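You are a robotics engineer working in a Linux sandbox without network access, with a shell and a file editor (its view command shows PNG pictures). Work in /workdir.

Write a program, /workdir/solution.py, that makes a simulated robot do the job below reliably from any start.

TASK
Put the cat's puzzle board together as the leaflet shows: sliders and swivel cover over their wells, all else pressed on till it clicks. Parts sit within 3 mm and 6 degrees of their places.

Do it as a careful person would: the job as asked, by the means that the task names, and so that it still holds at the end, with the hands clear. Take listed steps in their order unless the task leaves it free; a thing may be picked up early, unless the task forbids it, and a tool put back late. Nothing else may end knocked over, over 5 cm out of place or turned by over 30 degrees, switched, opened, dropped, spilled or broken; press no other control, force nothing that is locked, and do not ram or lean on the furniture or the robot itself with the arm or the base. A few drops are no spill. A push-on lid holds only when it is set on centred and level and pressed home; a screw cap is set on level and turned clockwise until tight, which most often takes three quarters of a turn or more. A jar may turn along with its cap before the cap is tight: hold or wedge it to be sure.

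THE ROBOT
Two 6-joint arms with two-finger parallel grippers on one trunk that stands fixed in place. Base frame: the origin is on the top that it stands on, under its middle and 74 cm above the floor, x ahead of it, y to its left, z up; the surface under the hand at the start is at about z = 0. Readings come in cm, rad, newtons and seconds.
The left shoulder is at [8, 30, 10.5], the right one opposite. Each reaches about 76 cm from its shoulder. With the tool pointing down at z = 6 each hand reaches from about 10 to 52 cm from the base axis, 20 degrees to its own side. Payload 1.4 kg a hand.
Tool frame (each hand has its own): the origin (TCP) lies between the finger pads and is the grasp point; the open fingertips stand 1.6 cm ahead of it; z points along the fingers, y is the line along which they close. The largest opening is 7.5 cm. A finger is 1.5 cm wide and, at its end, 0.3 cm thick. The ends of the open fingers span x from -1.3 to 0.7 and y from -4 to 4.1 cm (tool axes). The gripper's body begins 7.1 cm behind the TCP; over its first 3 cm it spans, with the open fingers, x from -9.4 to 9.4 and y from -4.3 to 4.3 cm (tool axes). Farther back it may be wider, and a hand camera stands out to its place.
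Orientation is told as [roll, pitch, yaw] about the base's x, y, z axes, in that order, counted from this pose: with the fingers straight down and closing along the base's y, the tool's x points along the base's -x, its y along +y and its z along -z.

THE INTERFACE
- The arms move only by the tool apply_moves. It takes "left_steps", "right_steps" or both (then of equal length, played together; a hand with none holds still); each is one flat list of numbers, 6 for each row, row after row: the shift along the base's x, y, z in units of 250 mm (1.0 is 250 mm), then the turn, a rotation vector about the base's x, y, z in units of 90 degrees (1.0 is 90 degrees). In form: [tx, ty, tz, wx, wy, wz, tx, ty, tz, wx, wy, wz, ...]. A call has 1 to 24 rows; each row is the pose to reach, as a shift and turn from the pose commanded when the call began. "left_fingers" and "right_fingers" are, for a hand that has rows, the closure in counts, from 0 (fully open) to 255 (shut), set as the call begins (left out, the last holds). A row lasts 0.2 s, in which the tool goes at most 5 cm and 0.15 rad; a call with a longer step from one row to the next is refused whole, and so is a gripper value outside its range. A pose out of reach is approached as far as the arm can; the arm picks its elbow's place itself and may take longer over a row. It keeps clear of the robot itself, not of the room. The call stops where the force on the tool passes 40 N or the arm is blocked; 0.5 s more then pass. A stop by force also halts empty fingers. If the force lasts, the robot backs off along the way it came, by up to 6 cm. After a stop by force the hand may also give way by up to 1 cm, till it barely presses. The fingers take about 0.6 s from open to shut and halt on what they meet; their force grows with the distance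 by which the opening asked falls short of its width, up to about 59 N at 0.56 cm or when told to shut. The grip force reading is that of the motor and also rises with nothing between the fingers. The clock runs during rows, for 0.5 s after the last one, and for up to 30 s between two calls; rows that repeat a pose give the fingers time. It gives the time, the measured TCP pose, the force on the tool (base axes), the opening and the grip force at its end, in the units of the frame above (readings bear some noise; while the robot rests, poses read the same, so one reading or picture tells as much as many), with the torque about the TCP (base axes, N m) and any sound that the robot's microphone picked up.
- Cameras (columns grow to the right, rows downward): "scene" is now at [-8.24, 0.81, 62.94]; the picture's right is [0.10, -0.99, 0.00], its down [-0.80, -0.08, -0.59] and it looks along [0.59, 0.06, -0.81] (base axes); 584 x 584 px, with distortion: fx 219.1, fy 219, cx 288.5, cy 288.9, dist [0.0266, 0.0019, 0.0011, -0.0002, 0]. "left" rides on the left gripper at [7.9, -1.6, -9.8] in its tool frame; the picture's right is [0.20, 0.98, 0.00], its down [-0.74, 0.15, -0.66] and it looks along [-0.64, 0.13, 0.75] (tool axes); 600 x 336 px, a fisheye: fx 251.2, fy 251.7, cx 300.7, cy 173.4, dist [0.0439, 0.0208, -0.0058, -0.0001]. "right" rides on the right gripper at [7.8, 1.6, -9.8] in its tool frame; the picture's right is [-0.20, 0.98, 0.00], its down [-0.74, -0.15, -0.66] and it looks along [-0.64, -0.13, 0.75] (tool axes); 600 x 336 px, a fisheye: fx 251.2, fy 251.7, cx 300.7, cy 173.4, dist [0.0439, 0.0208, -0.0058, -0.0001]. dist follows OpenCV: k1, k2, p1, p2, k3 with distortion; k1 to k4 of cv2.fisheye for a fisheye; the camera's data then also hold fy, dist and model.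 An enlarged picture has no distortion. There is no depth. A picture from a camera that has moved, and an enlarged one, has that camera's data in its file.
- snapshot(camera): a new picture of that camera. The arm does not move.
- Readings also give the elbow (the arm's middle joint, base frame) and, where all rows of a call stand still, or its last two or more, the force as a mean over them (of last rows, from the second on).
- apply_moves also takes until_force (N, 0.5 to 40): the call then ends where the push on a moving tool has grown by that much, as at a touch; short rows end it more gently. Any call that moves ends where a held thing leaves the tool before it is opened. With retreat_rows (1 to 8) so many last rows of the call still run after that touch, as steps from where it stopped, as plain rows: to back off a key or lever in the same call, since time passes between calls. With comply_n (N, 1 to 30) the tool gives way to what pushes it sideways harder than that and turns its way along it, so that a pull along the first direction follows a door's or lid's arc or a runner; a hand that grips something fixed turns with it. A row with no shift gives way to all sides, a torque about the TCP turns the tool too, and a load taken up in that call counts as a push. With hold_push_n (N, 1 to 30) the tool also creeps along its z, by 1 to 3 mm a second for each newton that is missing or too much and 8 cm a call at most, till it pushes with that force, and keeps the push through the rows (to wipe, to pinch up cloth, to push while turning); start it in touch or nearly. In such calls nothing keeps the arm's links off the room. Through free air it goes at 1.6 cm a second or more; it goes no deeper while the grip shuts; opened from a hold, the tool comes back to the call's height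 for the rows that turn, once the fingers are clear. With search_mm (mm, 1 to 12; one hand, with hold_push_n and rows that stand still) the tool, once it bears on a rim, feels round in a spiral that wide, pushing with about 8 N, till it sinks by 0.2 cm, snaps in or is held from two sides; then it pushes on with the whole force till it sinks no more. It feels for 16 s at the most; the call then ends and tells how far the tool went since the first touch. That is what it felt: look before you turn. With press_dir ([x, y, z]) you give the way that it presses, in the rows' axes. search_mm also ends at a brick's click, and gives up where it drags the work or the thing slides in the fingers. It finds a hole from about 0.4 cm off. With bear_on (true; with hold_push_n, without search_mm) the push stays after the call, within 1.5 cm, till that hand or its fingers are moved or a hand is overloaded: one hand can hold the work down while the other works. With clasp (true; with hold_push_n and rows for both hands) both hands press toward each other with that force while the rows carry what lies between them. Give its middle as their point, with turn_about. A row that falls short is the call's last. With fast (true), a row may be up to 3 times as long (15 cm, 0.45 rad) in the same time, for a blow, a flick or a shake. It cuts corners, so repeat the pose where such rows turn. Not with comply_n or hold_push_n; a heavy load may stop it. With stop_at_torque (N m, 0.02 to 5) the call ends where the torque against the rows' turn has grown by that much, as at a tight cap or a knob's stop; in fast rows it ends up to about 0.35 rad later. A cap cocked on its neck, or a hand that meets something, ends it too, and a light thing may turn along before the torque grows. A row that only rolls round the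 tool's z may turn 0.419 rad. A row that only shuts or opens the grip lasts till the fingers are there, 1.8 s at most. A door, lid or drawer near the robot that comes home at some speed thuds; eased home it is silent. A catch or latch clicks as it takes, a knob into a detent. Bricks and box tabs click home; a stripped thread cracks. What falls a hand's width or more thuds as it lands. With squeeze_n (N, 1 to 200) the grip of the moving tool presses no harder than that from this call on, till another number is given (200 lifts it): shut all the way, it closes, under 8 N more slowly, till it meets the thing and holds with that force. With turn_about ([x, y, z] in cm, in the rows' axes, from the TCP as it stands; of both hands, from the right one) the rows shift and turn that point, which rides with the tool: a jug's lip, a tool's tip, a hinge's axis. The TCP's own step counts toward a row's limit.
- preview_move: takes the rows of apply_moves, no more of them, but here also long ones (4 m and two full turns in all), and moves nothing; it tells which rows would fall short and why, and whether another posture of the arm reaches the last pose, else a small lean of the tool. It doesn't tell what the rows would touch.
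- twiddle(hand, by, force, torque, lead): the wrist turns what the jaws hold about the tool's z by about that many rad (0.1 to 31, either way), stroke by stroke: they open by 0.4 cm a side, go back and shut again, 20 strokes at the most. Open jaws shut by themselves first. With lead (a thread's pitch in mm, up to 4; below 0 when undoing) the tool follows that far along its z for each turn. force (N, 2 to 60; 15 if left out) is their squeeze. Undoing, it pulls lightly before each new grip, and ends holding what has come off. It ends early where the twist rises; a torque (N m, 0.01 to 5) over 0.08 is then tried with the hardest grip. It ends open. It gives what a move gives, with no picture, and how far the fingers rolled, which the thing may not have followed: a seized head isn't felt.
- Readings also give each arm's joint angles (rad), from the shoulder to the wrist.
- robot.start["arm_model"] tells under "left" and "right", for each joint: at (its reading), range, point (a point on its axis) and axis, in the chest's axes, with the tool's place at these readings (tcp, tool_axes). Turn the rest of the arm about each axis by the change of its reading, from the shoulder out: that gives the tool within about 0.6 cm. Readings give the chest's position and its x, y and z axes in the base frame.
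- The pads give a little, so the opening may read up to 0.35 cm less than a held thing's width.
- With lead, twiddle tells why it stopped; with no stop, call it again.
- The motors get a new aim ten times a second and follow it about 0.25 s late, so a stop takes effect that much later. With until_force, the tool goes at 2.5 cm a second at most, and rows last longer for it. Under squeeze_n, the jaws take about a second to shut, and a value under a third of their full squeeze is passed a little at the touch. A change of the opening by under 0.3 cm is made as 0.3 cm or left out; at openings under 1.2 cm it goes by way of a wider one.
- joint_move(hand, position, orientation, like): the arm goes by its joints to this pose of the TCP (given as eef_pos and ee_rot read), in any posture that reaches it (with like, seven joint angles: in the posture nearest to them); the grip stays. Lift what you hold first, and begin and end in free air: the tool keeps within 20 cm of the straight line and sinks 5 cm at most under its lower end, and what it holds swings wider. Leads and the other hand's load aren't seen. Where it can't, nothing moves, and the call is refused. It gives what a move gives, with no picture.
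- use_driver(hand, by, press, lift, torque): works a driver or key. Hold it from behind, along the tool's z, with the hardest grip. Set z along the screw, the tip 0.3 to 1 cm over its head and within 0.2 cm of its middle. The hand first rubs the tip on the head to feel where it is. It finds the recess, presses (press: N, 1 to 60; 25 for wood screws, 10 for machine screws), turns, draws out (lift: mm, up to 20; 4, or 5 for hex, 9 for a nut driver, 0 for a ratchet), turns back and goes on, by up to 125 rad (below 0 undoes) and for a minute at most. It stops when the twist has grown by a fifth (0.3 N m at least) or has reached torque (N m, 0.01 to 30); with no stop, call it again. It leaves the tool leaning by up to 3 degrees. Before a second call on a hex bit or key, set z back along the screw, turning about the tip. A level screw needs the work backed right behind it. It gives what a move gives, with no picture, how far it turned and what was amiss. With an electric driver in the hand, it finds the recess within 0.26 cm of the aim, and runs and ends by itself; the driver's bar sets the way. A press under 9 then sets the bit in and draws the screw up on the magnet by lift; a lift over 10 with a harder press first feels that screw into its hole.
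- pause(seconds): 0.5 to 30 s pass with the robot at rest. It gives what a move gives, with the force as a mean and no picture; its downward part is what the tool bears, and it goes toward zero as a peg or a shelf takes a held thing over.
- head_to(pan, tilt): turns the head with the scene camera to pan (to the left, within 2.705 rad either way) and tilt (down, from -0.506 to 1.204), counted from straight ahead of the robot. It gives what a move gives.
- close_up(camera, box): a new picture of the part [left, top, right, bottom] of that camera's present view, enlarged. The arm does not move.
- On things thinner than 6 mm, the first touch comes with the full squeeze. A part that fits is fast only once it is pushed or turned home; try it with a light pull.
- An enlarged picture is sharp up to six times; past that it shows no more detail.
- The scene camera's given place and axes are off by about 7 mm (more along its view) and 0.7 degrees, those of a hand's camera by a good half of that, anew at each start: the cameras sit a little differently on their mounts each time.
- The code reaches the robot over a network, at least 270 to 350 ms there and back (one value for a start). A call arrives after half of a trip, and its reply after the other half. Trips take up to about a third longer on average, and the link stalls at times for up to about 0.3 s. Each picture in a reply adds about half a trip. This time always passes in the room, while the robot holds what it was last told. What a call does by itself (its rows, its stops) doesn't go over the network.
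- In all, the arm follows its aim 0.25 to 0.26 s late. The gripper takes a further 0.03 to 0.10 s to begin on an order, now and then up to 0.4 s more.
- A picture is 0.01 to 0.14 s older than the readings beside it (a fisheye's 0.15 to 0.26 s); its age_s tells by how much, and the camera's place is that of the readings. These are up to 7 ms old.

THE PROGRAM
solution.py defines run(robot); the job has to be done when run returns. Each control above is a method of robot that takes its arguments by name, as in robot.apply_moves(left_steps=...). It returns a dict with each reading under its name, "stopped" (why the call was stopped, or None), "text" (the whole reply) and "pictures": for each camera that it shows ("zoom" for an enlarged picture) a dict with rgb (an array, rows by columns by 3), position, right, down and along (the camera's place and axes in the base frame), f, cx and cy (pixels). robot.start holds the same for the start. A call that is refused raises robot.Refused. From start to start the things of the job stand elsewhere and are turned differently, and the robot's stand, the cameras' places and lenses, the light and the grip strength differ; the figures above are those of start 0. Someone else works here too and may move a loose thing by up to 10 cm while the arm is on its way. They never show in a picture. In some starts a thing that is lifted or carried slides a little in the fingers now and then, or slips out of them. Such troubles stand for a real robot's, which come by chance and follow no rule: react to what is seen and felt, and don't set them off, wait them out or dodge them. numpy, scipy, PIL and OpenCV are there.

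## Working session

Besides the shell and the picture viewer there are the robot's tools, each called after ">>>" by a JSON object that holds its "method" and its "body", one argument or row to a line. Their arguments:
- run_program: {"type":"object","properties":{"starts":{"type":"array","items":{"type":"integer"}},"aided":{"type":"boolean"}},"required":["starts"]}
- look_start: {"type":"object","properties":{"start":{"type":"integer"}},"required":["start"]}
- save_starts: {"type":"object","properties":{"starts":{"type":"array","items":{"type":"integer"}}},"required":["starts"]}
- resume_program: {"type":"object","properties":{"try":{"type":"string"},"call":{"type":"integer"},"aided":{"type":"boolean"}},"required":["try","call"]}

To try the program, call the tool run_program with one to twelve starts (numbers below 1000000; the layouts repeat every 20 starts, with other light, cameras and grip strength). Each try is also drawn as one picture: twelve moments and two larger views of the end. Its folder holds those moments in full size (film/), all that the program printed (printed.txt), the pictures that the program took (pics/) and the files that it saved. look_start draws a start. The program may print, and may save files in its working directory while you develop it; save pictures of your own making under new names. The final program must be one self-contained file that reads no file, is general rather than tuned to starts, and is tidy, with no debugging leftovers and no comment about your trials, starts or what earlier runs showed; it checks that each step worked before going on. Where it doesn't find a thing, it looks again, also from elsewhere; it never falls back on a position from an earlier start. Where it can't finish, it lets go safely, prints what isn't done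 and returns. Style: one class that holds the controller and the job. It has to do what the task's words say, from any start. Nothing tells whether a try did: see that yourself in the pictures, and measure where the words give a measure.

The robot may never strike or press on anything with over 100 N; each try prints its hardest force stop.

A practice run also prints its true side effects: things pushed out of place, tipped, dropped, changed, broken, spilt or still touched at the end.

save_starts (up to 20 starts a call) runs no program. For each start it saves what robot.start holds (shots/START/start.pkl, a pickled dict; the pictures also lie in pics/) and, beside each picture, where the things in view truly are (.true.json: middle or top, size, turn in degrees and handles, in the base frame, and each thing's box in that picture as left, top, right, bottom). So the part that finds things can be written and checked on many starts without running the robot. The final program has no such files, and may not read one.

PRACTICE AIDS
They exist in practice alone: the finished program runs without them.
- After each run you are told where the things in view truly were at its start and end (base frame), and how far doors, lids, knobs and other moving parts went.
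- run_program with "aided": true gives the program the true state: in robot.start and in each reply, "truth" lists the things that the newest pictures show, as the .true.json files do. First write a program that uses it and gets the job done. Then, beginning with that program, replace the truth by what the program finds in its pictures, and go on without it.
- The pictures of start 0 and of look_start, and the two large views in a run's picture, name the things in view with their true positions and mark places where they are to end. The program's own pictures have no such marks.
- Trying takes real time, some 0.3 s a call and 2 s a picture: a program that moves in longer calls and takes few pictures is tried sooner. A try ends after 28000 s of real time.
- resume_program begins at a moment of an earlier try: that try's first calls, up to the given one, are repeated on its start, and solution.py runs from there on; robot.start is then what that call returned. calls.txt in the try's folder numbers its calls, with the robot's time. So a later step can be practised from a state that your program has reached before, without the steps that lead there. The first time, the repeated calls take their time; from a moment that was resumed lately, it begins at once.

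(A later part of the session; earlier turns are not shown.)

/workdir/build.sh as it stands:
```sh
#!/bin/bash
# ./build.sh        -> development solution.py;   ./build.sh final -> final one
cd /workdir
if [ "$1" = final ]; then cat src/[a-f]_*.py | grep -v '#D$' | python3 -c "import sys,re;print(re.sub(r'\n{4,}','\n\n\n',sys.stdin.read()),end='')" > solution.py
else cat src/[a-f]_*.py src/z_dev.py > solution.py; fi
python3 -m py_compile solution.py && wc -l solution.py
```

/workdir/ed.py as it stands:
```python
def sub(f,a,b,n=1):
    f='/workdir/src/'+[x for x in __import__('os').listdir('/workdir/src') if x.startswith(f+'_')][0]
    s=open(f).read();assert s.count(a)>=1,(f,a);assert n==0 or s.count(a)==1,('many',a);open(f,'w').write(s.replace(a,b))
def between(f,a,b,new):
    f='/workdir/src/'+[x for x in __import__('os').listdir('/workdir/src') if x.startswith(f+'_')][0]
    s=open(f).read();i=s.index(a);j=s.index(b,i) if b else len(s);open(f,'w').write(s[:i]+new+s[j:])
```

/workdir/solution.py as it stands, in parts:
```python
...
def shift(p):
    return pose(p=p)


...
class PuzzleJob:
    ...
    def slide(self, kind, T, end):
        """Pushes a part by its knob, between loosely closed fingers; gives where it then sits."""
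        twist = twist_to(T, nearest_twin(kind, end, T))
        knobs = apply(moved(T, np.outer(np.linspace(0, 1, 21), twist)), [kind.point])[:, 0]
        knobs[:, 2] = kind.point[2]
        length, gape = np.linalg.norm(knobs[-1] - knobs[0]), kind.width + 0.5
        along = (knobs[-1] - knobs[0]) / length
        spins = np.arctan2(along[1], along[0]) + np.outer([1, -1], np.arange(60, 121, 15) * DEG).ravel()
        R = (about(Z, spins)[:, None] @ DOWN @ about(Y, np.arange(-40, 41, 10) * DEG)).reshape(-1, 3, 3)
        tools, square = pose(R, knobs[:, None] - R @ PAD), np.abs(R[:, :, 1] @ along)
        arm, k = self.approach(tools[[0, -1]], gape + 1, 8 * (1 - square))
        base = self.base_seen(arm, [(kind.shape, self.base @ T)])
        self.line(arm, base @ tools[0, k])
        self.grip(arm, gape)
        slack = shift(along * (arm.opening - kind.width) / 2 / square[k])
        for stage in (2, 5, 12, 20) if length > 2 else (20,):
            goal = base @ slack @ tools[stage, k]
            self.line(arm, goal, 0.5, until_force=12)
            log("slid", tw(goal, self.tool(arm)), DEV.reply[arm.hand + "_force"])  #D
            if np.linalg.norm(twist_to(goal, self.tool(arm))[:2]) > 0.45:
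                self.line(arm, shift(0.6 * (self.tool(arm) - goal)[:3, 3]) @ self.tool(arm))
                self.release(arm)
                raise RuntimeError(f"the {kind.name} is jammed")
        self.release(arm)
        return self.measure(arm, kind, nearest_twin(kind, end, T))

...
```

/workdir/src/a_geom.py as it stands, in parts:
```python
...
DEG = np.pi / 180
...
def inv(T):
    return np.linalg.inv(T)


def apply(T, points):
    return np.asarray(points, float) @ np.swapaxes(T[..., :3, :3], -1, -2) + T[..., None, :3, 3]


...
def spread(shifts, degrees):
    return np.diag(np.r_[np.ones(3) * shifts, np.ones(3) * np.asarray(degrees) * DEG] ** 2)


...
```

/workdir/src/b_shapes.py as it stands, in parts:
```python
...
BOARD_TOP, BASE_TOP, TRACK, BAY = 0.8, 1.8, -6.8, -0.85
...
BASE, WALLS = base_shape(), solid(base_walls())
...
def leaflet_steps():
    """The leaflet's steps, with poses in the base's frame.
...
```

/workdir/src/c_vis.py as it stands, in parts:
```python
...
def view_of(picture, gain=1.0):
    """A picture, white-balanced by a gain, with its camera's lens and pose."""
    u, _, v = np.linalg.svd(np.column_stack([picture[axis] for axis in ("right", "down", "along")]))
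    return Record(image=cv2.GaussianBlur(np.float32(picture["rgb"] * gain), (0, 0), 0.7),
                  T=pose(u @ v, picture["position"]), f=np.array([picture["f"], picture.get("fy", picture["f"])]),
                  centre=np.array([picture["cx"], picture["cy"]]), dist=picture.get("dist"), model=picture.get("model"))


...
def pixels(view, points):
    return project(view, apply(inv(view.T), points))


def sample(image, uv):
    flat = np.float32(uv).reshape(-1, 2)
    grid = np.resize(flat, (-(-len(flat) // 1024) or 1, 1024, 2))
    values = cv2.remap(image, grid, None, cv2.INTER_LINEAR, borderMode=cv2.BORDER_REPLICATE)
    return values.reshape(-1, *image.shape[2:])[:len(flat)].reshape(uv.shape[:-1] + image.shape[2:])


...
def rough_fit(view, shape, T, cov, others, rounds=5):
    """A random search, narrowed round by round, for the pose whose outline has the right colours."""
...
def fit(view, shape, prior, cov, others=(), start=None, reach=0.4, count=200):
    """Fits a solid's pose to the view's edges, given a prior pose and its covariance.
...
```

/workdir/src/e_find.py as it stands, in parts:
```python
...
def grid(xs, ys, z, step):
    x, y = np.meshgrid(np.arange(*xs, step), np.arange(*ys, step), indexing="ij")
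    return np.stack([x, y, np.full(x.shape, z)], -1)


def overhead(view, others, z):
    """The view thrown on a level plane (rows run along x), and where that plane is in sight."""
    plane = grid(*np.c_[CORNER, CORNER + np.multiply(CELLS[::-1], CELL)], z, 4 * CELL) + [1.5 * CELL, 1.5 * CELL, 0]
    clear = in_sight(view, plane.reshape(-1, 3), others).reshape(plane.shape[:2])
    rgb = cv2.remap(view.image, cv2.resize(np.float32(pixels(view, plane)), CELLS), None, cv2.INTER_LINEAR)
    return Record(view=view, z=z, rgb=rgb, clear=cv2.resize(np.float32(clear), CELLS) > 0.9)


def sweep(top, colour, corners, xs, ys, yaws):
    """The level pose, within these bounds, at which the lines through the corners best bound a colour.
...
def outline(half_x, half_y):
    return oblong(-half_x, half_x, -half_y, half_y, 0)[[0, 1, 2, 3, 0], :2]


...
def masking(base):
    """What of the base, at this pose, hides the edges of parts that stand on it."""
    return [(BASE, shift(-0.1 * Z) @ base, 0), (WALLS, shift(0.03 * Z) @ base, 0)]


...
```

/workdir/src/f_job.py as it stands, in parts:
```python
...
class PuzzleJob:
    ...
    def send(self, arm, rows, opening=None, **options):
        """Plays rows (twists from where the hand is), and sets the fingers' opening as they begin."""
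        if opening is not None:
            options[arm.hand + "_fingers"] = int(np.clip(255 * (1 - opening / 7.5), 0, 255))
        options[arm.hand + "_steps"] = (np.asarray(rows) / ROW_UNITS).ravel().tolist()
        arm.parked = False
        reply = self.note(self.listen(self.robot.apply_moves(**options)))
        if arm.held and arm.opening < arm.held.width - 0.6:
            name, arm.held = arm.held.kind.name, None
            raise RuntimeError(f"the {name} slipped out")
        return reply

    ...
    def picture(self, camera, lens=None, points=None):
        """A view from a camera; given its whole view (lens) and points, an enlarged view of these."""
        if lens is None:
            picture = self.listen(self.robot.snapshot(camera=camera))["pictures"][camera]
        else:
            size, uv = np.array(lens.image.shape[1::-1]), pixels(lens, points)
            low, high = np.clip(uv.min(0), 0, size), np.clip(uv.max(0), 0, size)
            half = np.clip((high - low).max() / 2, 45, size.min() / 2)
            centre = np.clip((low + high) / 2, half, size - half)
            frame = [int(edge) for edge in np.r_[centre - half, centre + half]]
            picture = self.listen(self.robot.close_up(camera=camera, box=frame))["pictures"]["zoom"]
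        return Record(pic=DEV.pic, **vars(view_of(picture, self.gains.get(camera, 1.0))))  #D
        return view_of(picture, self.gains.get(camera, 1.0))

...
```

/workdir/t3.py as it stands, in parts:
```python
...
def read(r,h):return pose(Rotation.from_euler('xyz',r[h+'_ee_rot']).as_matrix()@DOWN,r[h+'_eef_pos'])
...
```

View /workdir/v/leaflets.png

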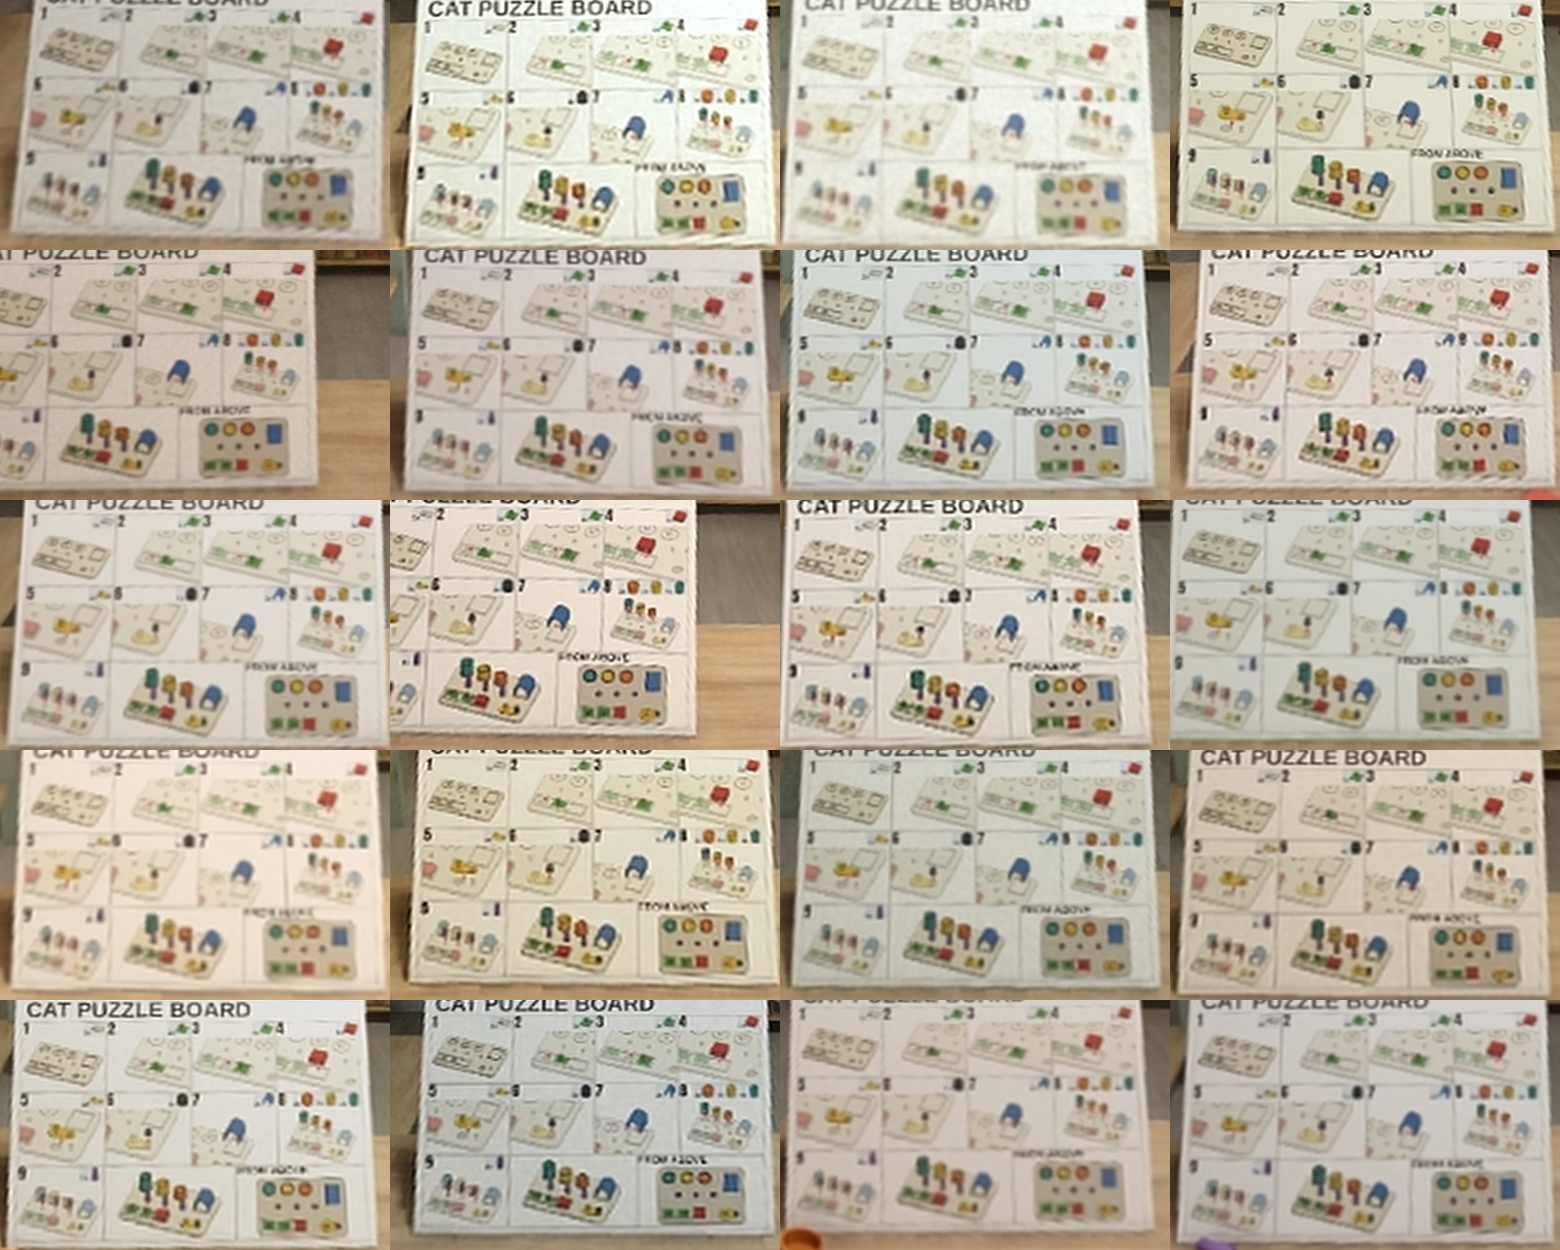

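```bash
cd /workdir && cat > e.py <<'E'
from ed import *
sub('f', "slack = shift(along * (arm.opening - kind.width) / 2 / square[k])", "slack = shift(along * (arm.opening + 0.1 - kind.width) / 2 / square[k])")
E
python3 e.py && ./build.sh final && grep -n "DEV\|log(\|keep(\|pickle\|open(\|truth\|#D" solution.py; awk 'length>120' solution.py | wc -l; tail -48 solution.py; grep -c "^class " solution.py; cp solution.py final_v1.py
```

```text
1864 solution.py
412:    r, g, b = np.moveaxis(np.log(np.asarray(rgb, np.float32) + 8), -1, 0)
437:        return 1 - 2.5 * np.abs(np.log(r / b))
439:        return 1 + 12 * np.log(g / r ** 0.6 / b ** 0.4) + 1.5 * np.log(g / 180)
441:        return 0.8 * np.log(220 / (r + 2 * np.maximum(r - b, 0) + np.abs(g - r)))
443:        return 0.6 * np.log(220 / (np.maximum(r, g) + np.abs(r - b) + 8))
553:    level = cv2.GaussianBlur(np.log(view.image + 12), (0, 0), 1)
576:    grey = np.log(view.image.mean(2) + 10)
577:    ink = np.log(view.image.max(2) + 10) - np.log(view.image.min(2) + 10)
817:    for k in np.argsort(np.abs(np.log(area / 5)) + np.log(width ** 2 / area) if colour == "black" else -area):
0
                    self.set_down(arm, stops[np.argmin(costs)])
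                    continue
                spot = min(spots, key=lambda spot: np.linalg.norm(spot - tool[:3, 3]), default=tool[:3, 3])
                self.line(arm, shift((spot - tool[:3, 3]) * [1, 1, 0]) @ tool, 2.0)
                self.line(arm, shift(-tool[2, 3] * Z) @ self.tool(arm), 0.5, until_force=15)
                self.release(arm)

    def run(self):
        """Works through the steps till all are done and reviewed, or till one has had too many tries."""
        upset, reviews = True, 0
        while True:
            self.step = next((step for step in self.steps if not step.done), self.step)
            self.step.tries, reviews = self.step.tries + (not self.step.done), reviews + self.step.done
            if self.step.tries > TRIES or reviews > 4:
                break
            try:
                if upset:
                    self.recover()
                    self.survey()
                if not self.step.done:
                    self.advance(self.step)
                else:
                    self.review()
                    if all(step.done for step in self.steps):
                        break
                upset = False
            except self.setbacks as setback:
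                print(f"{self.step.kind.name}: {setback}")
                self.fumbles += [self.tool(arm) for arm in self.arms if not arm.parked]
                upset = True
        self.withdraw()

    def withdraw(self):
        """Lets go, takes the hands clear and tells what is left undone."""
        for _ in range(3):
            try:
                self.recover()
                for arm in self.arms:
                    self.park(arm)
                break
            except self.setbacks as setback:
                print("while withdrawing:", setback)
        undone = [step.kind.name for step in self.steps if not step.done]
        print("not done: " + ", ".join(undone) if undone else "the puzzle board is together")


def run(robot):
    PuzzleJob(robot).run()
1
```

>>> {"method": "run_program", "body": {
  "starts": [30,31,32,33,34,35,36,37,38,39,40,41]
}}

```text
start 30: the program ran to its end; ended at 1051 s after 554 calls; force stops 0; side effects: none; picture: runs/022_start30/film.png
truly, at the start (base frame, cm): cat puzzle base middle [31.8, -2.9, 2.0], turned -94.0 degrees; green slider middle [25.5, -27.5, 2.3], turned -90.0 degrees; green slider middle [36.8, -29.1, 2.3], turned -157.0 degrees; yellow swivel cover middle [31.5, -38.0, 2.3], turned -90.0 degrees; teal treat pot middle [34.3, 23.1, 3.8], turned -92.0 degrees; yellow treat pot middle [26.3, 23.4, 3.2], turned -92.0 degrees; orange treat pot middle [21.9, 32.7, 2.3], turned -14.0 degrees; purple peg middle [39.9, 19.8, 1.7], turned -170.0 degrees; purple peg middle [45.5, 23.7, 1.7], turned -100.0 degrees; purple peg middle [31.3, 35.5, 1.8], turned -154.0 degrees; red stop block middle [24.2, -44.7, 1.7], turned 163.0 degrees; blue tunnel middle [42.5, -40.6, 3.5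], turned -60.0 degrees; black pin cap middle [26.3, -34.5, 1.8], turned -174.0 degrees; treat pot board middle [34.5, 28.1, 0.4], turned -92.0 degrees; slider board middle [34.0, -33.5, 0.4], turned -90.0 degrees; cat puzzle leaflet middle [60.6, -5.5, 13.3], turned -92.0 degrees
truly, at the end (base frame, cm): cat puzzle base middle [31.8, -2.9, 2.0], turned -94.0 degrees; green slider middle [25.9, 10.4, 3.3], turned -94.0 degrees; green slider middle [25.5, 4.4, 3.3], turned -94.0 degrees; yellow swivel cover middle [23.8, -13.2, 3.3], turned -95.0 degrees; teal treat pot middle [39.9, 9.0, 4.8], turned -112.0 degrees; yellow treat pot middle [39.4, 2.1, 4.2], turned -131.0 degrees; orange treat pot middle [38.8, -4.9, 3.5], turned -109.0 degrees; purple peg middle [32.8, 6.1, 4.4], turned 10.0 degrees; purple peg middle [32.4, -1.0, 4.5], turned -12.0 degrees; purple peg middle [31.8, -7.9, 4.4], turned 26.0 degrees; red stop block middle [25.0, -1.6, 2.9], turned -94.0 degrees; blue tunnel middle [36.1, -15.0, 4.5], turned -94.0 degrees; black pin cap middle [23.6, -16.1, 4.0], turned -118.0 degrees; slider board middle [34.0, -33.5, 0.4], turned -90.0 degrees
the puzzle board is together

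start 31: the program ran to its end; ended at 1205 s after 577 calls; force stops 0; side effects: none; picture: runs/022_start31/film.png
truly, at the start (base frame, cm): cat puzzle base middle [39.2, -2.6, 2.0], turned -96.0 degrees; green slider middle [30.5, -27.5, 2.3], turned -90.0 degrees; green slider middle [40.1, -25.2, 2.3], turned 89.0 degrees; yellow swivel cover middle [30.1, -42.7, 2.3], turned 157.0 degrees; teal treat pot middle [38.5, 31.3, 3.0], turned 135.0 degrees; yellow treat pot middle [27.1, 26.9, 3.2], turned 0.0 degrees; orange treat pot middle [51.9, 24.5, 2.3], turned -90.0 degrees; purple peg middle [47.1, 37.9, 1.6], turned 129.0 degrees; purple peg middle [52.6, 33.0, 1.3], turned -24.0 degrees; purple peg middle [38.8, 36.6, 1.7], turned -153.0 degrees; red stop block middle [47.0, -27.5, 1.9], turned -90.0 degrees; blue tunnel middle [51.4, -43.4, 3.2], turned -125.0 degrees; black pin cap middle [30.2, -35.2, 1.8], turned -93.0 degrees; treat pot board middle [39.0, 27.5, 0.4], turned -90.0 degrees; slider board middle [39.0, -33.5, 0.4], turned -90.0 degrees; cat puzzle leaflet middle [66.6, -2.7, 13.3], turned -92.0 degrees
truly, at the end (base frame, cm): cat puzzle base middle [39.2, -2.6, 2.0], turned -96.0 degrees; green slider middle [33.9, 11.1, 3.3], turned -6.0 degrees; green slider middle [33.2, 4.9, 3.3], turned 84.0 degrees; yellow swivel cover middle [30.9, -12.5, 3.3], turned -96.0 degrees; teal treat pot middle [47.8, 9.1, 4.8], turned 1.0 degrees; yellow treat pot middle [47.0, 2.1, 4.2], turned -24.0 degrees; orange treat pot middle [46.2, -4.8, 3.5], turned -154.0 degrees; purple peg middle [40.6, 6.3, 4.4], turned 107.0 degrees; purple peg middle [39.1, -7.6, 4.5], turned -27.0 degrees; purple peg middle [39.8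, -0.6, 4.4], turned 173.0 degrees; red stop block middle [32.6, -1.0, 2.9], turned -97.0 degrees; blue tunnel middle [43.1, -14.9, 4.5], turned -96.0 degrees; black pin cap middle [30.6, -15.5, 4.0], turned -54.0 degrees
slider: the slider isn't where it was
teal pot: the teal pot slipped out
the puzzle board is together

start 32: the program ran to its end; ended at 1122 s after 554 calls; force stops 0; side effects: none; picture: runs/022_start32/film.png
truly, at the start (base frame, cm): cat puzzle base middle [32.4, -3.2, 2.0], turned -90.0 degrees; green slider middle [25.5, -27.5, 2.3], turned -90.0 degrees; green slider middle [33.5, -27.5, 2.3], turned -90.0 degrees; yellow swivel cover middle [26.2, -42.6, 2.3], turned -156.0 degrees; teal treat pot middle [33.6, 27.1, 3.0], turned 86.0 degrees; yellow treat pot middle [26.0, 22.5, 3.2], turned -90.0 degrees; orange treat pot middle [45.8, 19.7, 2.5], turned 88.0 degrees; purple peg middle [44.1, 36.0, 1.7], turned 156.0 degrees; purple peg middle [38.4, 34.0, 1.8], turned -99.0 degrees; purple peg middle [32.7, 37.0, 1.7], turned -159.0 degrees; red stop block middle [40.7, -28.0, 1.9], turned 85.0 degrees; blue tunnel middle [46.3, -37.3, 3.1], turned 151.0 degrees; black pin cap middle [26.5, -36.1, 1.8], turned -37.0 degrees; treat pot board middle [34.0, 27.5, 0.4], turned -90.0 degrees; slider board middle [34.0, -33.5, 0.4], turned -90.0 degrees; cat puzzle leaflet middle [61.2, -4.7, 13.3], turned -92.0 degrees
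truly, at the end (base frame, cm): cat puzzle base middle [32.4, -3.2, 2.0], turned -90.0 degrees; green slider middle [25.6, 9.5, 3.3], turned -89.0 degrees; green slider middle [25.6, 3.5, 3.3], turned 0.0 degrees; yellow swivel cover middle [25.3, -14.1, 3.3], turned -90.0 degrees; teal treat pot middle [39.6, 9.3, 4.8], turned 152.0 degrees; yellow treat pot middle [39.6, 2.3, 4.2], turned -117.0 degrees; orange treat pot middle [39.6, -4.7, 3.5], turned 60.0 degrees; purple peg middle [32.8, -8.3, 4.5], turned 148.0 degrees; purple peg middle [32.8, -1.2, 4.5], turned 1.0 degrees; purple peg middle [32.8, 5.8, 4.5], turned 61.0 degrees; red stop block middle [25.6, -2.5, 2.9], turned 179.0 degrees; blue tunnel middle [37.7, -15.0, 4.5], turned 91.0 degrees; black pin cap middle [25.3, -17.1, 4.0], turned 9.0 degrees
slider: the slider isn't where it was
the puzzle board is together

start 33: the program ran to its end; ended at 1238 s after 607 calls; force stops 0; side effects: none; picture: runs/022_start33/film.png
truly, at the start (base frame, cm): cat puzzle base middle [29.9, -4.7, 2.0], turned -88.0 degrees; green slider middle [20.8, -37.2, 2.1], turned -30.0 degrees; green slider middle [33.5, -27.5, 2.3], turned -90.0 degrees; yellow swivel cover middle [31.8, -41.2, 2.3], turned -160.0 degrees; teal treat pot middle [40.3, 38.2, 2.9], turned 93.0 degrees; yellow treat pot middle [20.8, 29.0, 2.9], turned 52.0 degrees; orange treat pot middle [36.8, 19.5, 2.5], turned -96.0 degrees; purple peg middle [33.4, 34.4, 1.7], turned 92.0 degrees; purple peg middle [37.6, 30.4, 1.7], turned 98.0 degrees; purple peg middle [42.8, 27.6, 1.8], turned -90.0 degrees; red stop block middle [43.3, -29.9, 1.9], turned 160.0 degrees; blue tunnel middle [44.8, -40.5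, 3.5], turned -137.0 degrees; black pin cap middle [21.9, -44.9, 1.0], turned 0.0 degrees; treat pot board middle [34.0, 27.5, 0.4], turned -90.0 degrees; slider board middle [34.0, -33.5, 0.4], turned -90.0 degrees; cat puzzle leaflet middle [61.9, -2.0, 13.3], turned -90.0 degrees
truly, at the end (base frame, cm): cat puzzle base middle [29.9, -4.7, 2.0], turned -88.0 degrees; green slider middle [22.9, 1.9, 3.3], turned 92.0 degrees; green slider middle [22.7, 7.9, 3.3], turned -88.0 degrees; yellow swivel cover middle [23.0, -15.7, 3.3], turned -88.0 degrees; teal treat pot middle [36.7, 8.0, 4.8], turned 149.0 degrees; yellow treat pot middle [36.9, 1.0, 4.2], turned -36.0 degrees; orange treat pot middle [37.1, -6.0, 3.5], turned -119.0 degrees; purple peg middle [30.4, -9.7, 4.4], turned 53.0 degrees; purple peg middle [30.2, -2.6, 4.5], turned -20.0 degrees; purple peg middle [30.0, 4.4, 4.4], turned 68.0 degrees; red stop block middle [23.1, -4.1, 2.9], turned -89.0 degrees; blue tunnel middle [35.4, -16.3, 4.5], turned -88.0 degrees; black pin cap middle [23.1, -18.7, 4.0], turned 53.0 degrees; slider board middle [34.0, -33.5, 0.4], turned -90.0 degrees
yellow pot: the yellow pot has turned in the fingers
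the puzzle board is together

start 34: the program ran to its end; ended at 1013 s after 524 calls; force stops 0; side effects: none; picture: runs/022_start34/film.png
truly, at the start (base frame, cm): cat puzzle base middle [29.8, 0.4, 2.0], turned -88.0 degrees; green slider middle [20.5, -22.5, 2.3], turned -90.0 degrees; green slider middle [28.5, -22.5, 2.3], turned -90.0 degrees; yellow swivel cover middle [26.5, -33.0, 2.3], turned -90.0 degrees; yellow treat pot middle [27.7, 42.2, 3.2], turned 164.0 degrees; orange treat pot middle [40.4, 25.3, 2.5], turned -146.0 degrees; purple peg middle [31.3, 20.5, 1.0], turned -124.0 degrees; purple peg middle [29.4, 33.3, 1.8], turned -152.0 degrees; purple peg middle [36.1, 40.1, 1.8], turned -87.0 degrees; red stop block middle [37.3, -24.5, 1.9], turned 56.0 degrees; blue tunnel middle [36.2, -39.6, 3.1], turned -64.0 degrees; black pin cap middle [36.0, -31.4, 1.8], turned 104.0 degrees; slider board middle [29.0, -28.5, 0.4], turned -90.0 degrees; treat pot board middle [29.0, 32.5, 0.4], turned -90.0 degrees; cat puzzle leaflet middle [57.0, -1.6, 13.3], turned -91.0 degrees
truly, at the end (base frame, cm): cat puzzle base middle [29.8, 0.4, 2.0], turned -88.0 degrees; green slider middle [22.6, 12.9, 3.3], turned 1.0 degrees; green slider middle [22.8, 6.9, 3.3], turned -89.0 degrees; yellow swivel cover middle [22.8, -10.7, 3.3], turned -89.0 degrees; teal treat pot middle [36.6, 13.1, 4.8], turned 154.0 degrees; yellow treat pot middle [36.8, 6.1, 4.2], turned 100.0 degrees; orange treat pot middle [37.0, -0.9, 3.5], turned -176.0 degrees; purple peg middle [29.9, 9.4, 4.4], turned -31.0 degrees; purple peg middle [30.1, 2.4, 4.4], turned -27.0 degrees; purple peg middle [30.3, -4.6, 4.4], turned -14.0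 degrees; red stop block middle [22.9, 1.0, 2.9], turned 91.0 degrees; blue tunnel middle [35.3, -11.3, 4.5], turned -88.0 degrees; black pin cap middle [22.9, -13.6, 4.0], turned 149.0 degrees; slider board middle [29.0, -28.5, 0.4], turned -90.0 degrees; treat pot board middle [29.3, 31.6, 0.4], turned -90.0 degrees
stop block: the stop block isn't where it was
the puzzle board is together

start 35: the program ran to its end; ended at 1113 s after 560 calls; force stops 0; side effects: none; picture: runs/022_start35/film.png
truly, at the start (base frame, cm): cat puzzle base middle [33.2, 1.6, 2.0], turned -93.0 degrees; green slider middle [30.5, -22.5, 2.3], turned -90.0 degrees; green slider middle [38.5, -22.5, 2.3], turned -90.0 degrees; yellow swivel cover middle [27.6, -39.9, 2.0], turned -141.0 degrees; teal treat pot middle [39.8, 28.5, 3.8], turned -90.0 degrees; yellow treat pot middle [31.8, 28.4, 3.2], turned -90.0 degrees; orange treat pot middle [49.1, 31.9, 2.5], turned -160.0 degrees; purple peg middle [40.2, 44.2, 1.5], turned 50.0 degrees; purple peg middle [47.8, 37.3, 1.7], turned -79.0 degrees; purple peg middle [21.6, 36.6, 1.0], turned 1.0 degrees; red stop block middle [45.5, -21.6, 1.9], turned 100.0 degrees; blue tunnel middle [40.4, -39.4, 3.1], turned -62.0 degrees; black pin cap middle [42.8, -27.6, 1.8], turned 166.0 degrees; treat pot board middle [39.8, 33.5, 0.4], turned -90.0 degrees; slider board middle [39.0, -28.5, 0.4], turned -90.0 degrees; cat puzzle leaflet middle [67.7, 2.0, 13.3], turned -90.0 degrees
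truly, at the end (base frame, cm): cat puzzle base middle [33.2, 1.6, 2.0], turned -93.0 degrees; green slider middle [27.2, 14.7, 3.3], turned -94.0 degrees; green slider middle [26.8, 8.7, 3.3], turned -93.0 degrees; yellow swivel cover middle [25.4, -8.9, 3.3], turned -93.0 degrees; teal treat pot middle [41.1, 13.7, 4.8], turned -102.0 degrees; yellow treat pot middle [40.7, 6.7, 4.2], turned -112.0 degrees; orange treat pot middle [40.3, -0.3, 3.5], turned 163.0 degrees; purple peg middle [33.3, -3.4, 4.4], turned -170.0 degrees; purple peg middle [33.7, 3.6, 4.5], turned 11.0 degrees; purple peg middle [34.1, 10.6, 4.4], turned 177.0 degrees; red stop block middle [26.5, 2.8, 2.9], turned 178.0 degrees; blue tunnel middle [37.8, -10.5, 4.5], turned -93.0 degrees; black pin cap middle [25.3, -11.8, 4.0], turned -153.0 degrees
the puzzle board is together

start 36: the program ran to its end; ended at 1344 s after 637 calls; force stops 0; side effects: none; picture: runs/022_start36/film.png
truly, at the start (base frame, cm): cat puzzle base middle [35.0, -3.0, 2.0], turned -90.0 degrees; green slider middle [30.5, -27.5, 2.3], turned -90.0 degrees; green slider middle [38.5, -27.5, 2.3], turned -90.0 degrees; yellow swivel cover middle [37.3, -40.4, 2.3], turned -71.0 degrees; teal treat pot middle [53.8, 49.9, 2.2], turned -93.0 degrees; yellow treat pot middle [25.6, 26.8, 2.8], turned 137.0 degrees; orange treat pot middle [48.8, 18.7, 2.5], turned 152.0 degrees; purple peg middle [25.9, 36.6, 0.9], turned -152.0 degrees; purple peg middle [32.1, 34.3, 1.7], turned 47.0 degrees; purple peg middle [42.5, 45.6, 1.0], turned 66.0 degrees; red stop block middle [46.2, -25.2, 1.9], turned 48.0 degrees; blue tunnel middle [46.6, -44.5, 3.4], turned 3.0 degrees;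 black pin cap middle [28.7, -44.8, 1.0], turned 178.0 degrees; treat pot board middle [39.0, 27.5, 0.4], turned -90.0 degrees; slider board middle [39.0, -33.5, 0.4], turned -90.0 degrees; cat puzzle leaflet middle [65.4, -0.5, 13.3], turned -88.0 degrees
truly, at the end (base frame, cm): cat puzzle base middle [35.0, -3.0, 2.0], turned -90.0 degrees; green slider middle [28.2, 9.8, 3.3], turned -90.0 degrees; green slider middle [28.1, 3.8, 3.3], turned -90.0 degrees; yellow swivel cover middle [27.8, -13.8, 3.3], turned -90.0 degrees; teal treat pot middle [42.2, 9.5, 4.8], turned -67.0 degrees; yellow treat pot middle [42.2, 2.5, 4.2], turned -17.0 degrees; orange treat pot middle [42.2, -4.5, 3.5], turned 125.0 degrees; purple peg middle [35.4, -1.0, 4.4], turned 164.0 degrees; purple peg middle [35.4, 6.0, 4.5], turned -135.0 degrees; purple peg middle [35.4, -8.0, 4.5], turned 59.0 degrees; red stop block middle [28.2, -2.2, 2.9], turned 90.0 degrees; blue tunnel middle [40.2, -14.8, 4.5], turned 90.0 degrees; black pin cap middle [27.8, -16.8, 4.0], turned -130.0 degrees
teal pot: the teal pot slipped out
the puzzle board is together

start 37: the program ran to its end; ended at 1043 s after 545 calls; force stops 0; side effects: none; picture: runs/022_start37/film.png
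truly, at the start (base frame, cm): cat puzzle base middle [38.0, 2.9, 2.0], turned -86.0 degrees; green slider middle [30.5, -22.5, 2.3], turned -90.0 degrees; green slider middle [38.5, -22.5, 2.3], turned -90.0 degrees; yellow swivel cover middle [37.6, -33.1, 2.3], turned 82.0 degrees; teal treat pot middle [41.1, 34.5, 3.0], turned 31.0 degrees; yellow treat pot middle [30.1, 30.6, 3.2], turned -113.0 degrees; orange treat pot middle [43.5, 25.5, 2.5], turned -52.0 degrees; purple peg middle [46.9, 41.1, 1.7], turned -48.0 degrees; purple peg middle [39.2, 41.9, 1.7], turned 163.0 degrees; purple peg middle [29.2, 41.1, 1.7], turned -140.0 degrees; red stop block middle [44.7, -23.5, 1.9], turned 20.0 degrees; blue tunnel middle [47.6, -37.6, 3.1], turned 79.0 degrees; black pin cap middle [31.0, -35.2, 1.8], turned 119.0 degrees; slider board middle [39.0, -28.5, 0.4], turned -90.0 degrees; treat pot board middle [39.0, 32.5, 0.4], turned -90.0 degrees; cat puzzle leaflet middle [66.9, 5.5, 13.3], turned -90.0 degrees
truly, at the end (base frame, cm): cat puzzle base middle [38.0, 2.9, 2.0], turned -86.0 degrees; green slider middle [30.3, 15.2, 3.3], turned -86.0 degrees; green slider middle [30.7, 9.1, 3.3], turned -86.0 degrees; yellow swivel cover middle [31.6, -8.4, 3.3], turned -86.0 degrees; teal treat pot middle [44.2, 15.9, 4.8], turned -117.0 degrees; yellow treat pot middle [44.7, 8.9, 4.2], turned -157.0 degrees; orange treat pot middle [45.3, 2.0, 3.5], turned -82.0 degrees; purple peg middle [38.8, -2.0, 4.4], turned 173.0 degrees; purple peg middle [38.2, 4.9, 4.4], turned -156.0 degrees; purple peg middle [37.7, 11.9, 4.4], turned -131.0 degrees; red stop block middle [31.1, 3.2, 2.9], turned 4.0 degrees; blue tunnel middle [44.0, -8.5, 4.5], turned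 94.0 degrees; black pin cap middle [31.8, -11.4, 4.0], turned 169.0 degrees
the puzzle board is together

start 38: the program ran to its end; ended at 1161 s after 579 calls; force stops 0; side effects: none; picture: runs/022_start38/film.png
truly, at the start (base frame, cm): cat puzzle base middle [29.1, -8.9, 2.0], turned -92.0 degrees; green slider middle [25.5, -32.5, 2.3], turned -90.0 degrees; green slider middle [33.5, -32.5, 2.3], turned -90.0 degrees; yellow swivel cover middle [42.4, -34.7, 2.3], turned 169.0 degrees; teal treat pot middle [34.0, 17.5, 3.8], turned -90.0 degrees; yellow treat pot middle [41.4, 25.0, 3.2], turned 177.0 degrees; orange treat pot middle [46.6, 11.5, 2.2], turned 145.0 degrees; purple peg middle [36.2, 24.8, 1.7], turned -45.0 degrees; purple peg middle [24.7, 33.5, 1.4], turned 48.0 degrees; purple peg middle [27.8, 34.7, 1.2], turned 159.0 degrees; red stop block middle [23.9, -47.2, 1.9], turned -66.0 degrees; blue tunnel middle [38.1, -46.0, 3.5], turned -135.0 degrees; black pin cap middle [23.6, -37.8, 1.8], turned 12.0 degrees; treat pot board middle [34.0, 22.5, 0.4], turned -90.0 degrees; slider board middle [34.0, -38.5, 0.4], turned -90.0 degrees; cat puzzle leaflet middle [61.2, -7.0, 13.3], turned -89.0 degrees
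truly, at the end (base frame, cm): cat puzzle base middle [29.1, -8.9, 2.0], turned -92.0 degrees; green slider middle [22.8, 4.1, 3.3], turned -2.0 degrees; green slider middle [22.5, -1.8, 3.3], turned -2.0 degrees; yellow swivel cover middle [21.5, -19.5, 3.3], turned -92.0 degrees; teal treat pot middle [36.8, 3.3, 4.8], turned -107.0 degrees; yellow treat pot middle [36.5, -3.7, 4.2], turned 125.0 degrees; orange treat pot middle [36.2, -10.7, 3.5], turned 76.0 degrees; purple peg middle [29.8, 0.1, 4.4], turned -168.0 degrees; purple peg middle [29.3, -13.9, 4.4], turned -57.0 degrees; purple peg middle [29.5, -6.9, 4.5], turned -167.0 degrees; red stop block middle [22.3, -7.8, 2.9], turned 89.0 degrees; blue tunnel middle [33.8, -20.9, 4.5], turned -92.0 degrees; black pin cap middle [21.3, -22.4, 4.0], turned 58.0 degrees; slider board middle [33.8, -38.4, 0.4], turned -90.0 degrees
peg: the peg can't be set down as it is held
the puzzle board is together

start 39: the program ran to its end; ended at 1192 s after 595 calls; force stops 1, the hardest at 42 N; side effects: none; picture: runs/022_start39/film.png
truly, at the start (base frame, cm): cat puzzle base middle [32.1, 2.9, 2.0], turned -93.0 degrees; green slider middle [30.5, -22.5, 2.3], turned -90.0 degrees; green slider middle [38.5, -22.5, 2.3], turned -90.0 degrees; yellow swivel cover middle [38.3, -38.0, 2.3], turned -173.0 degrees; teal treat pot middle [42.6, 29.5, 3.0], turned -58.0 degrees; yellow treat pot middle [31.0, 27.5, 3.2], turned -90.0 degrees; orange treat pot middle [40.3, 42.1, 2.5], turned -175.0 degrees; purple peg middle [56.1, 19.2, 1.0], turned -18.0 degrees; purple peg middle [44.3, 36.8, 1.8], turned -24.0 degrees; purple peg middle [49.5, 36.7, 1.7], turned -104.0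 degrees; red stop block middle [49.8, -26.1, 1.9], turned -112.0 degrees; blue tunnel middle [47.5, -34.5, 3.5], turned 5.0 degrees; black pin cap middle [29.7, -30.4, 1.8], turned -136.0 degrees; slider board middle [39.0, -28.5, 0.4], turned -90.0 degrees; treat pot board middle [39.0, 32.5, 0.4], turned -90.0 degrees; cat puzzle leaflet middle [66.6, 2.3, 13.3], turned -93.0 degrees
truly, at the end (base frame, cm): cat puzzle base middle [32.1, 2.9, 2.0], turned -93.0 degrees; green slider middle [25.8, 16.0, 3.3], turned -93.0 degrees; green slider middle [25.6, 10.0, 3.3], turned -3.0 degrees; yellow swivel cover middle [24.4, -7.5, 3.3], turned -93.0 degrees; teal treat pot middle [39.8, 15.1, 4.8], turned -62.0 degrees; yellow treat pot middle [39.5, 8.1, 4.2], turned -114.0 degrees; orange treat pot middle [39.2, 1.1, 3.5], turned 119.0 degrees; purple peg middle [32.5, 4.9, 4.4], turned -30.0 degrees; purple peg middle [32.9, 11.9, 4.4], turned 50.0 degrees; purple peg middle [32.2, -2.1, 4.4], turned -126.0 degrees; red stop block middle [25.3, 4.1, 2.9], turned -92.0 degrees; blue tunnel middle [36.7, -9.1, 4.5], turned 87.0 degrees; black pin cap middle [24.2, -10.5, 4.0], turned -80.0 degrees
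teal pot: the teal pot isn't where it was
peg: the peg slipped out
the puzzle board is together

start 40: the program ran to its end; ended at 1028 s after 530 calls; force stops 0; side effects: none; picture: runs/022_start40/film.png
truly, at the start (base frame, cm): cat puzzle base middle [27.6, 8.8, 2.0], turned -90.0 degrees; green slider middle [36.3, -15.2, 2.3], turned 124.0 degrees; green slider middle [21.5, -24.7, 2.2], turned -24.0 degrees; yellow swivel cover middle [31.5, -28.0, 2.3], turned -90.0 degrees; teal treat pot middle [22.2, 39.8, 3.0], turned -148.0 degrees; yellow treat pot middle [47.0, 46.1, 2.9], turned -52.0 degrees; orange treat pot middle [38.2, 31.3, 2.5], turned 75.0 degrees; purple peg middle [33.1, 46.0, 1.7], turned -34.0 degrees; purple peg middle [42.8, 39.1, 1.7], turned -94.0 degrees; purple peg middle [34.3, 38.1, 1.7], turned -12.0 degrees; red stop block middle [45.5, -16.5, 1.9], turned -136.0 degrees; blue tunnel middle [45.9, -30.3, 3.5], turned 71.0 degrees; black pin cap middle [23.6, -33.3, 1.8], turned -69.0 degrees; slider board middle [34.0, -23.5, 0.4], turned -90.0 degrees; treat pot board middle [34.0, 37.5, 0.4], turned -90.0 degrees; cat puzzle leaflet middle [60.5, 13.0, 13.3], turned -95.0 degrees
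truly, at the end (base frame, cm): cat puzzle base middle [27.6, 8.8, 2.0], turned -90.0 degrees; green slider middle [20.8, 21.6, 3.3], turned 180.0 degrees; green slider middle [20.7, 15.7, 3.3], turned 0.0 degrees; yellow swivel cover middle [20.4, -2.1, 3.3], turned -90.0 degrees; teal treat pot middle [34.8, 21.3, 4.8], turned -112.0 degrees; yellow treat pot middle [34.8, 14.3, 4.2], turned -50.0 degrees; orange treat pot middle [34.8, 7.3, 3.5], turned 45.0 degrees; purple peg middle [27.9, 3.8, 4.4], turned 5.0 degrees; purple peg middle [28.0, 10.8, 4.5], turned -75.0 degrees; purple peg middle [28.0, 17.8, 4.4], turned 178.0 degrees; red stop block middle [20.8, 9.6, 2.9], turned -90.0 degrees; blue tunnel middle [32.8, -3.0, 4.5], turned 90.0 degrees; black pin cap middle [20.4, -5.0, 4.0], turned 22.0 degrees; treat pot board middle [34.1, 37.4, 0.4], turned -90.0 degrees
the puzzle board is together

start 41: the program ran to its end; ended at 1133 s after 566 calls; force stops 0; side effects: none; picture: runs/022_start41/film.png
truly, at the start (base frame, cm): cat puzzle base middle [28.8, 8.3, 2.0], turned -91.0 degrees; green slider middle [46.6, -14.7, 2.3], turned 167.0 degrees; green slider middle [37.6, -19.5, 2.3], turned -18.0 degrees; yellow swivel cover middle [36.4, -31.7, 2.3], turned 135.0 degrees; teal treat pot middle [11.4, 43.3, 2.3], turned 15.0 degrees; yellow treat pot middle [36.1, 39.1, 3.2], turned -168.0 degrees; orange treat pot middle [45.7, 27.4, 2.3], turned -86.0 degrees; purple peg middle [50.4, 42.1, 0.9], turned 158.0 degrees; purple peg middle [30.2, 46.1, 1.8], turned -19.0 degrees; red stop block middle [46.9, -26.6, 1.9], turned 101.0 degrees; blue tunnel middle [24.1, -34.1, 3.2], turned 134.0 degrees; black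 pin cap middle [21.3, -24.8, 1.0], turned 89.0 degrees; slider board middle [36.3, -23.8, 0.4], turned -90.0 degrees; treat pot board middle [34.0, 37.5, 0.4], turned -90.0 degrees; cat puzzle leaflet middle [61.1, 7.5, 13.3], turned -90.0 degrees
truly, at the end (base frame, cm): cat puzzle base middle [28.8, 8.3, 2.0], turned -91.0 degrees; green slider middle [22.0, 15.2, 3.3], turned 179.0 degrees; green slider middle [22.1, 21.2, 3.3], turned -1.0 degrees; yellow swivel cover middle [21.4, -2.4, 3.3], turned -91.0 degrees; teal treat pot middle [36.1, 20.7, 4.8], turned -69.0 degrees; yellow treat pot middle [36.0, 13.7, 4.2], turned 145.0 degrees; orange treat pot middle [35.9, 6.7, 3.5], turned -129.0 degrees; purple peg middle [29.2, 10.3, 4.4], turned -63.0 degrees; purple peg middle [29.2, 17.3, 4.4], turned 165.0 degrees; purple peg middle [29.1, 3.3, 4.4], turned -104.0 degrees; red stop block middle [22.0, 9.2, 2.9], turned 179.0 degrees; blue tunnel middle [33.8, -3.5, 4.5], turned 90.0 degrees; black pin cap middle [21.4, -5.4, 4.0], turned 88.0 degrees; treat pot board middle [34.6, 37.8, 0.4], turned -90.0 degrees
slider: the slider isn't down in its seat
the puzzle board is together
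```

```bash
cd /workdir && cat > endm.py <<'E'
# measures sliders and cover in the last head zoom of each run
import sys,glob,json
from PIL import Image
exec(open('/workdir/final_v1.py').read())
np.set_printoptions(precision=1,suppress=True)
def load(f,gain=1.0):
    J=json.load(open(f[:-4]+'.json'));J['rgb']=np.array(Image.open(f).convert('RGB'));return view_of(J,gain)
for r in sys.argv[1:]:
    fs=sorted(glob.glob(r+'/pics/*.png'));k=max(i for i,f in enumerate(fs) if f.endswith('_scene.png'))
    lens=load(fs[k]);T,_=sweep(overhead(lens,[],BASE_TOP),"white",outline(17,11.8),(18,50),(-24,24),np.arange(-120,-59,3)*DEG)
    w=np.median(sample(lens.image,pixels(lens,apply(T,grid((-15,15),(-3,4),0,1).reshape(-1,3)))),0)
    v=load(fs[k+1],w.mean()/w);S=leaflet_steps();cov=spread(1.0,[1,1,3])
    B=T
    for _ in range(3):
        o=[(s.kind.shape,B@s.end,0.4) for s in S];B=fit(v,BASE,T,cov,o,rough_fit(v,BASE,B,cov,o) if _==0 else B,0.6 if _<2 else .2).T
    out=[]
    for s in S:
        o=masking(B)+[(t.kind.shape,B@t.end,0.15) for t in S if t is not s]
        f=fit(v,s.kind.shape,B@s.end,spread([.3,.3,.05],[1,1,3]),o);d=(apply(inv(B)@f.T,[s.kind.point])-apply(s.end,[s.kind.point]))[0]*10
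        out.append((d[:2],f.match))
    print(r[-7:],'sl',out[0][0],out[1][0],'cover knob',out[3][0],'others max %.1f'%max(np.linalg.norm(o[0]) for o in out[2:3]+out[4:]),'pics after',len(fs)-k-2)
E
OMP_NUM_THREADS=1 python3 endm.py runs/022_*; sed -n 40,90p runs/022_start31/calls.txt | tr '\n' ';' | sed 's/apply_moves/m/g; s/snapshot/S/g; s/close_up/Z/g; s/ s / /g'
```

```text
start30 sl [-0.4  0.7] [ 0.3 -0.1] cover knob [0.3 0.2] others max 1.1 pics after 2
start31 sl [-1.8 -0.6] [ 0.5 -0.7] cover knob [-0.3  0.1] others max 0.9 pics after 2
start32 sl [-0.2  0.1] [0.2 0.3] cover knob [0.2 0.1] others max 1.0 pics after 0
start33 sl [0.3 0.1] [-0.1  0.2] cover knob [ 0.3 -0.3] others max 1.1 pics after 2
start34 sl [0.7 0.2] [0.8 0.1] cover knob [-0.2 -0.4] others max 1.0 pics after 0
start35 sl [0.4 0.3] [ 0.5 -0. ] cover knob [ 0.4 -0.3] others max 1.0 pics after 0
start36 sl [-0.2  0.3] [ 0.4 -0.5] cover knob [-0.1 -0.1] others max 1.0 pics after 0
start37 sl [-0.4  0.6] [ 0.4 -0.3] cover knob [-0.1  0.1] others max 0.9 pics after 0
start38 sl [0.8 0.1] [-0.  -0.1] cover knob [ 0.3 -0. ] others max 1.0 pics after 2
start39 sl [ 0.5 -0.6] [0.4 0.1] cover knob [-0.2  0.2] others max 0.9 pics after 0
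start40 sl [-0.6  0.3] [-1.2 -0.2] cover knob [-0.1 -0.5] others max 0.9 pics after 0
start41 sl [0.1 0.8] [ 0.1 -0. ] cover knob [-0.3 -0.4] others max 1.0 pics after 0
40 128.4 Z;41 132.6 m;42 132.9 S;43 133.5 Z;44 135.4 m;45 135.7 S;46 136.3 Z;47 137.9 m;48 138.2 S;49 138.9 Z;50 141.3 m;51 141.7 S;52 142.2 Z;53 144.1 m;54 146.1 m;55 146.5 S;56 147.1 Z;57 150.6 m;58 151.8 m;59 152.2 S;60 154.2 m;61 155.3 m;62 157.2 m;63 159.0 m;64 161.8 m;65 164.8 m;66 166.5 m;67 168.5 m;68 168.8 S;69 169.4 Z;70 173.4 m;71 176.9 m;72 177.9 m;73 178.2 S;74 180.2 m;75 181.4 m;76 182.7 m;77 184.3 m;78 186.4 m;79 186.7 S;80 187.3 Z;81 191.8 m;82 192.1 Z;83 198.5 m;84 198.8 Z;85 204.6 m;86 205.0 Z;87 207.4 m;88 209.2 m;89 210.4 m;90 212.3 m;
```

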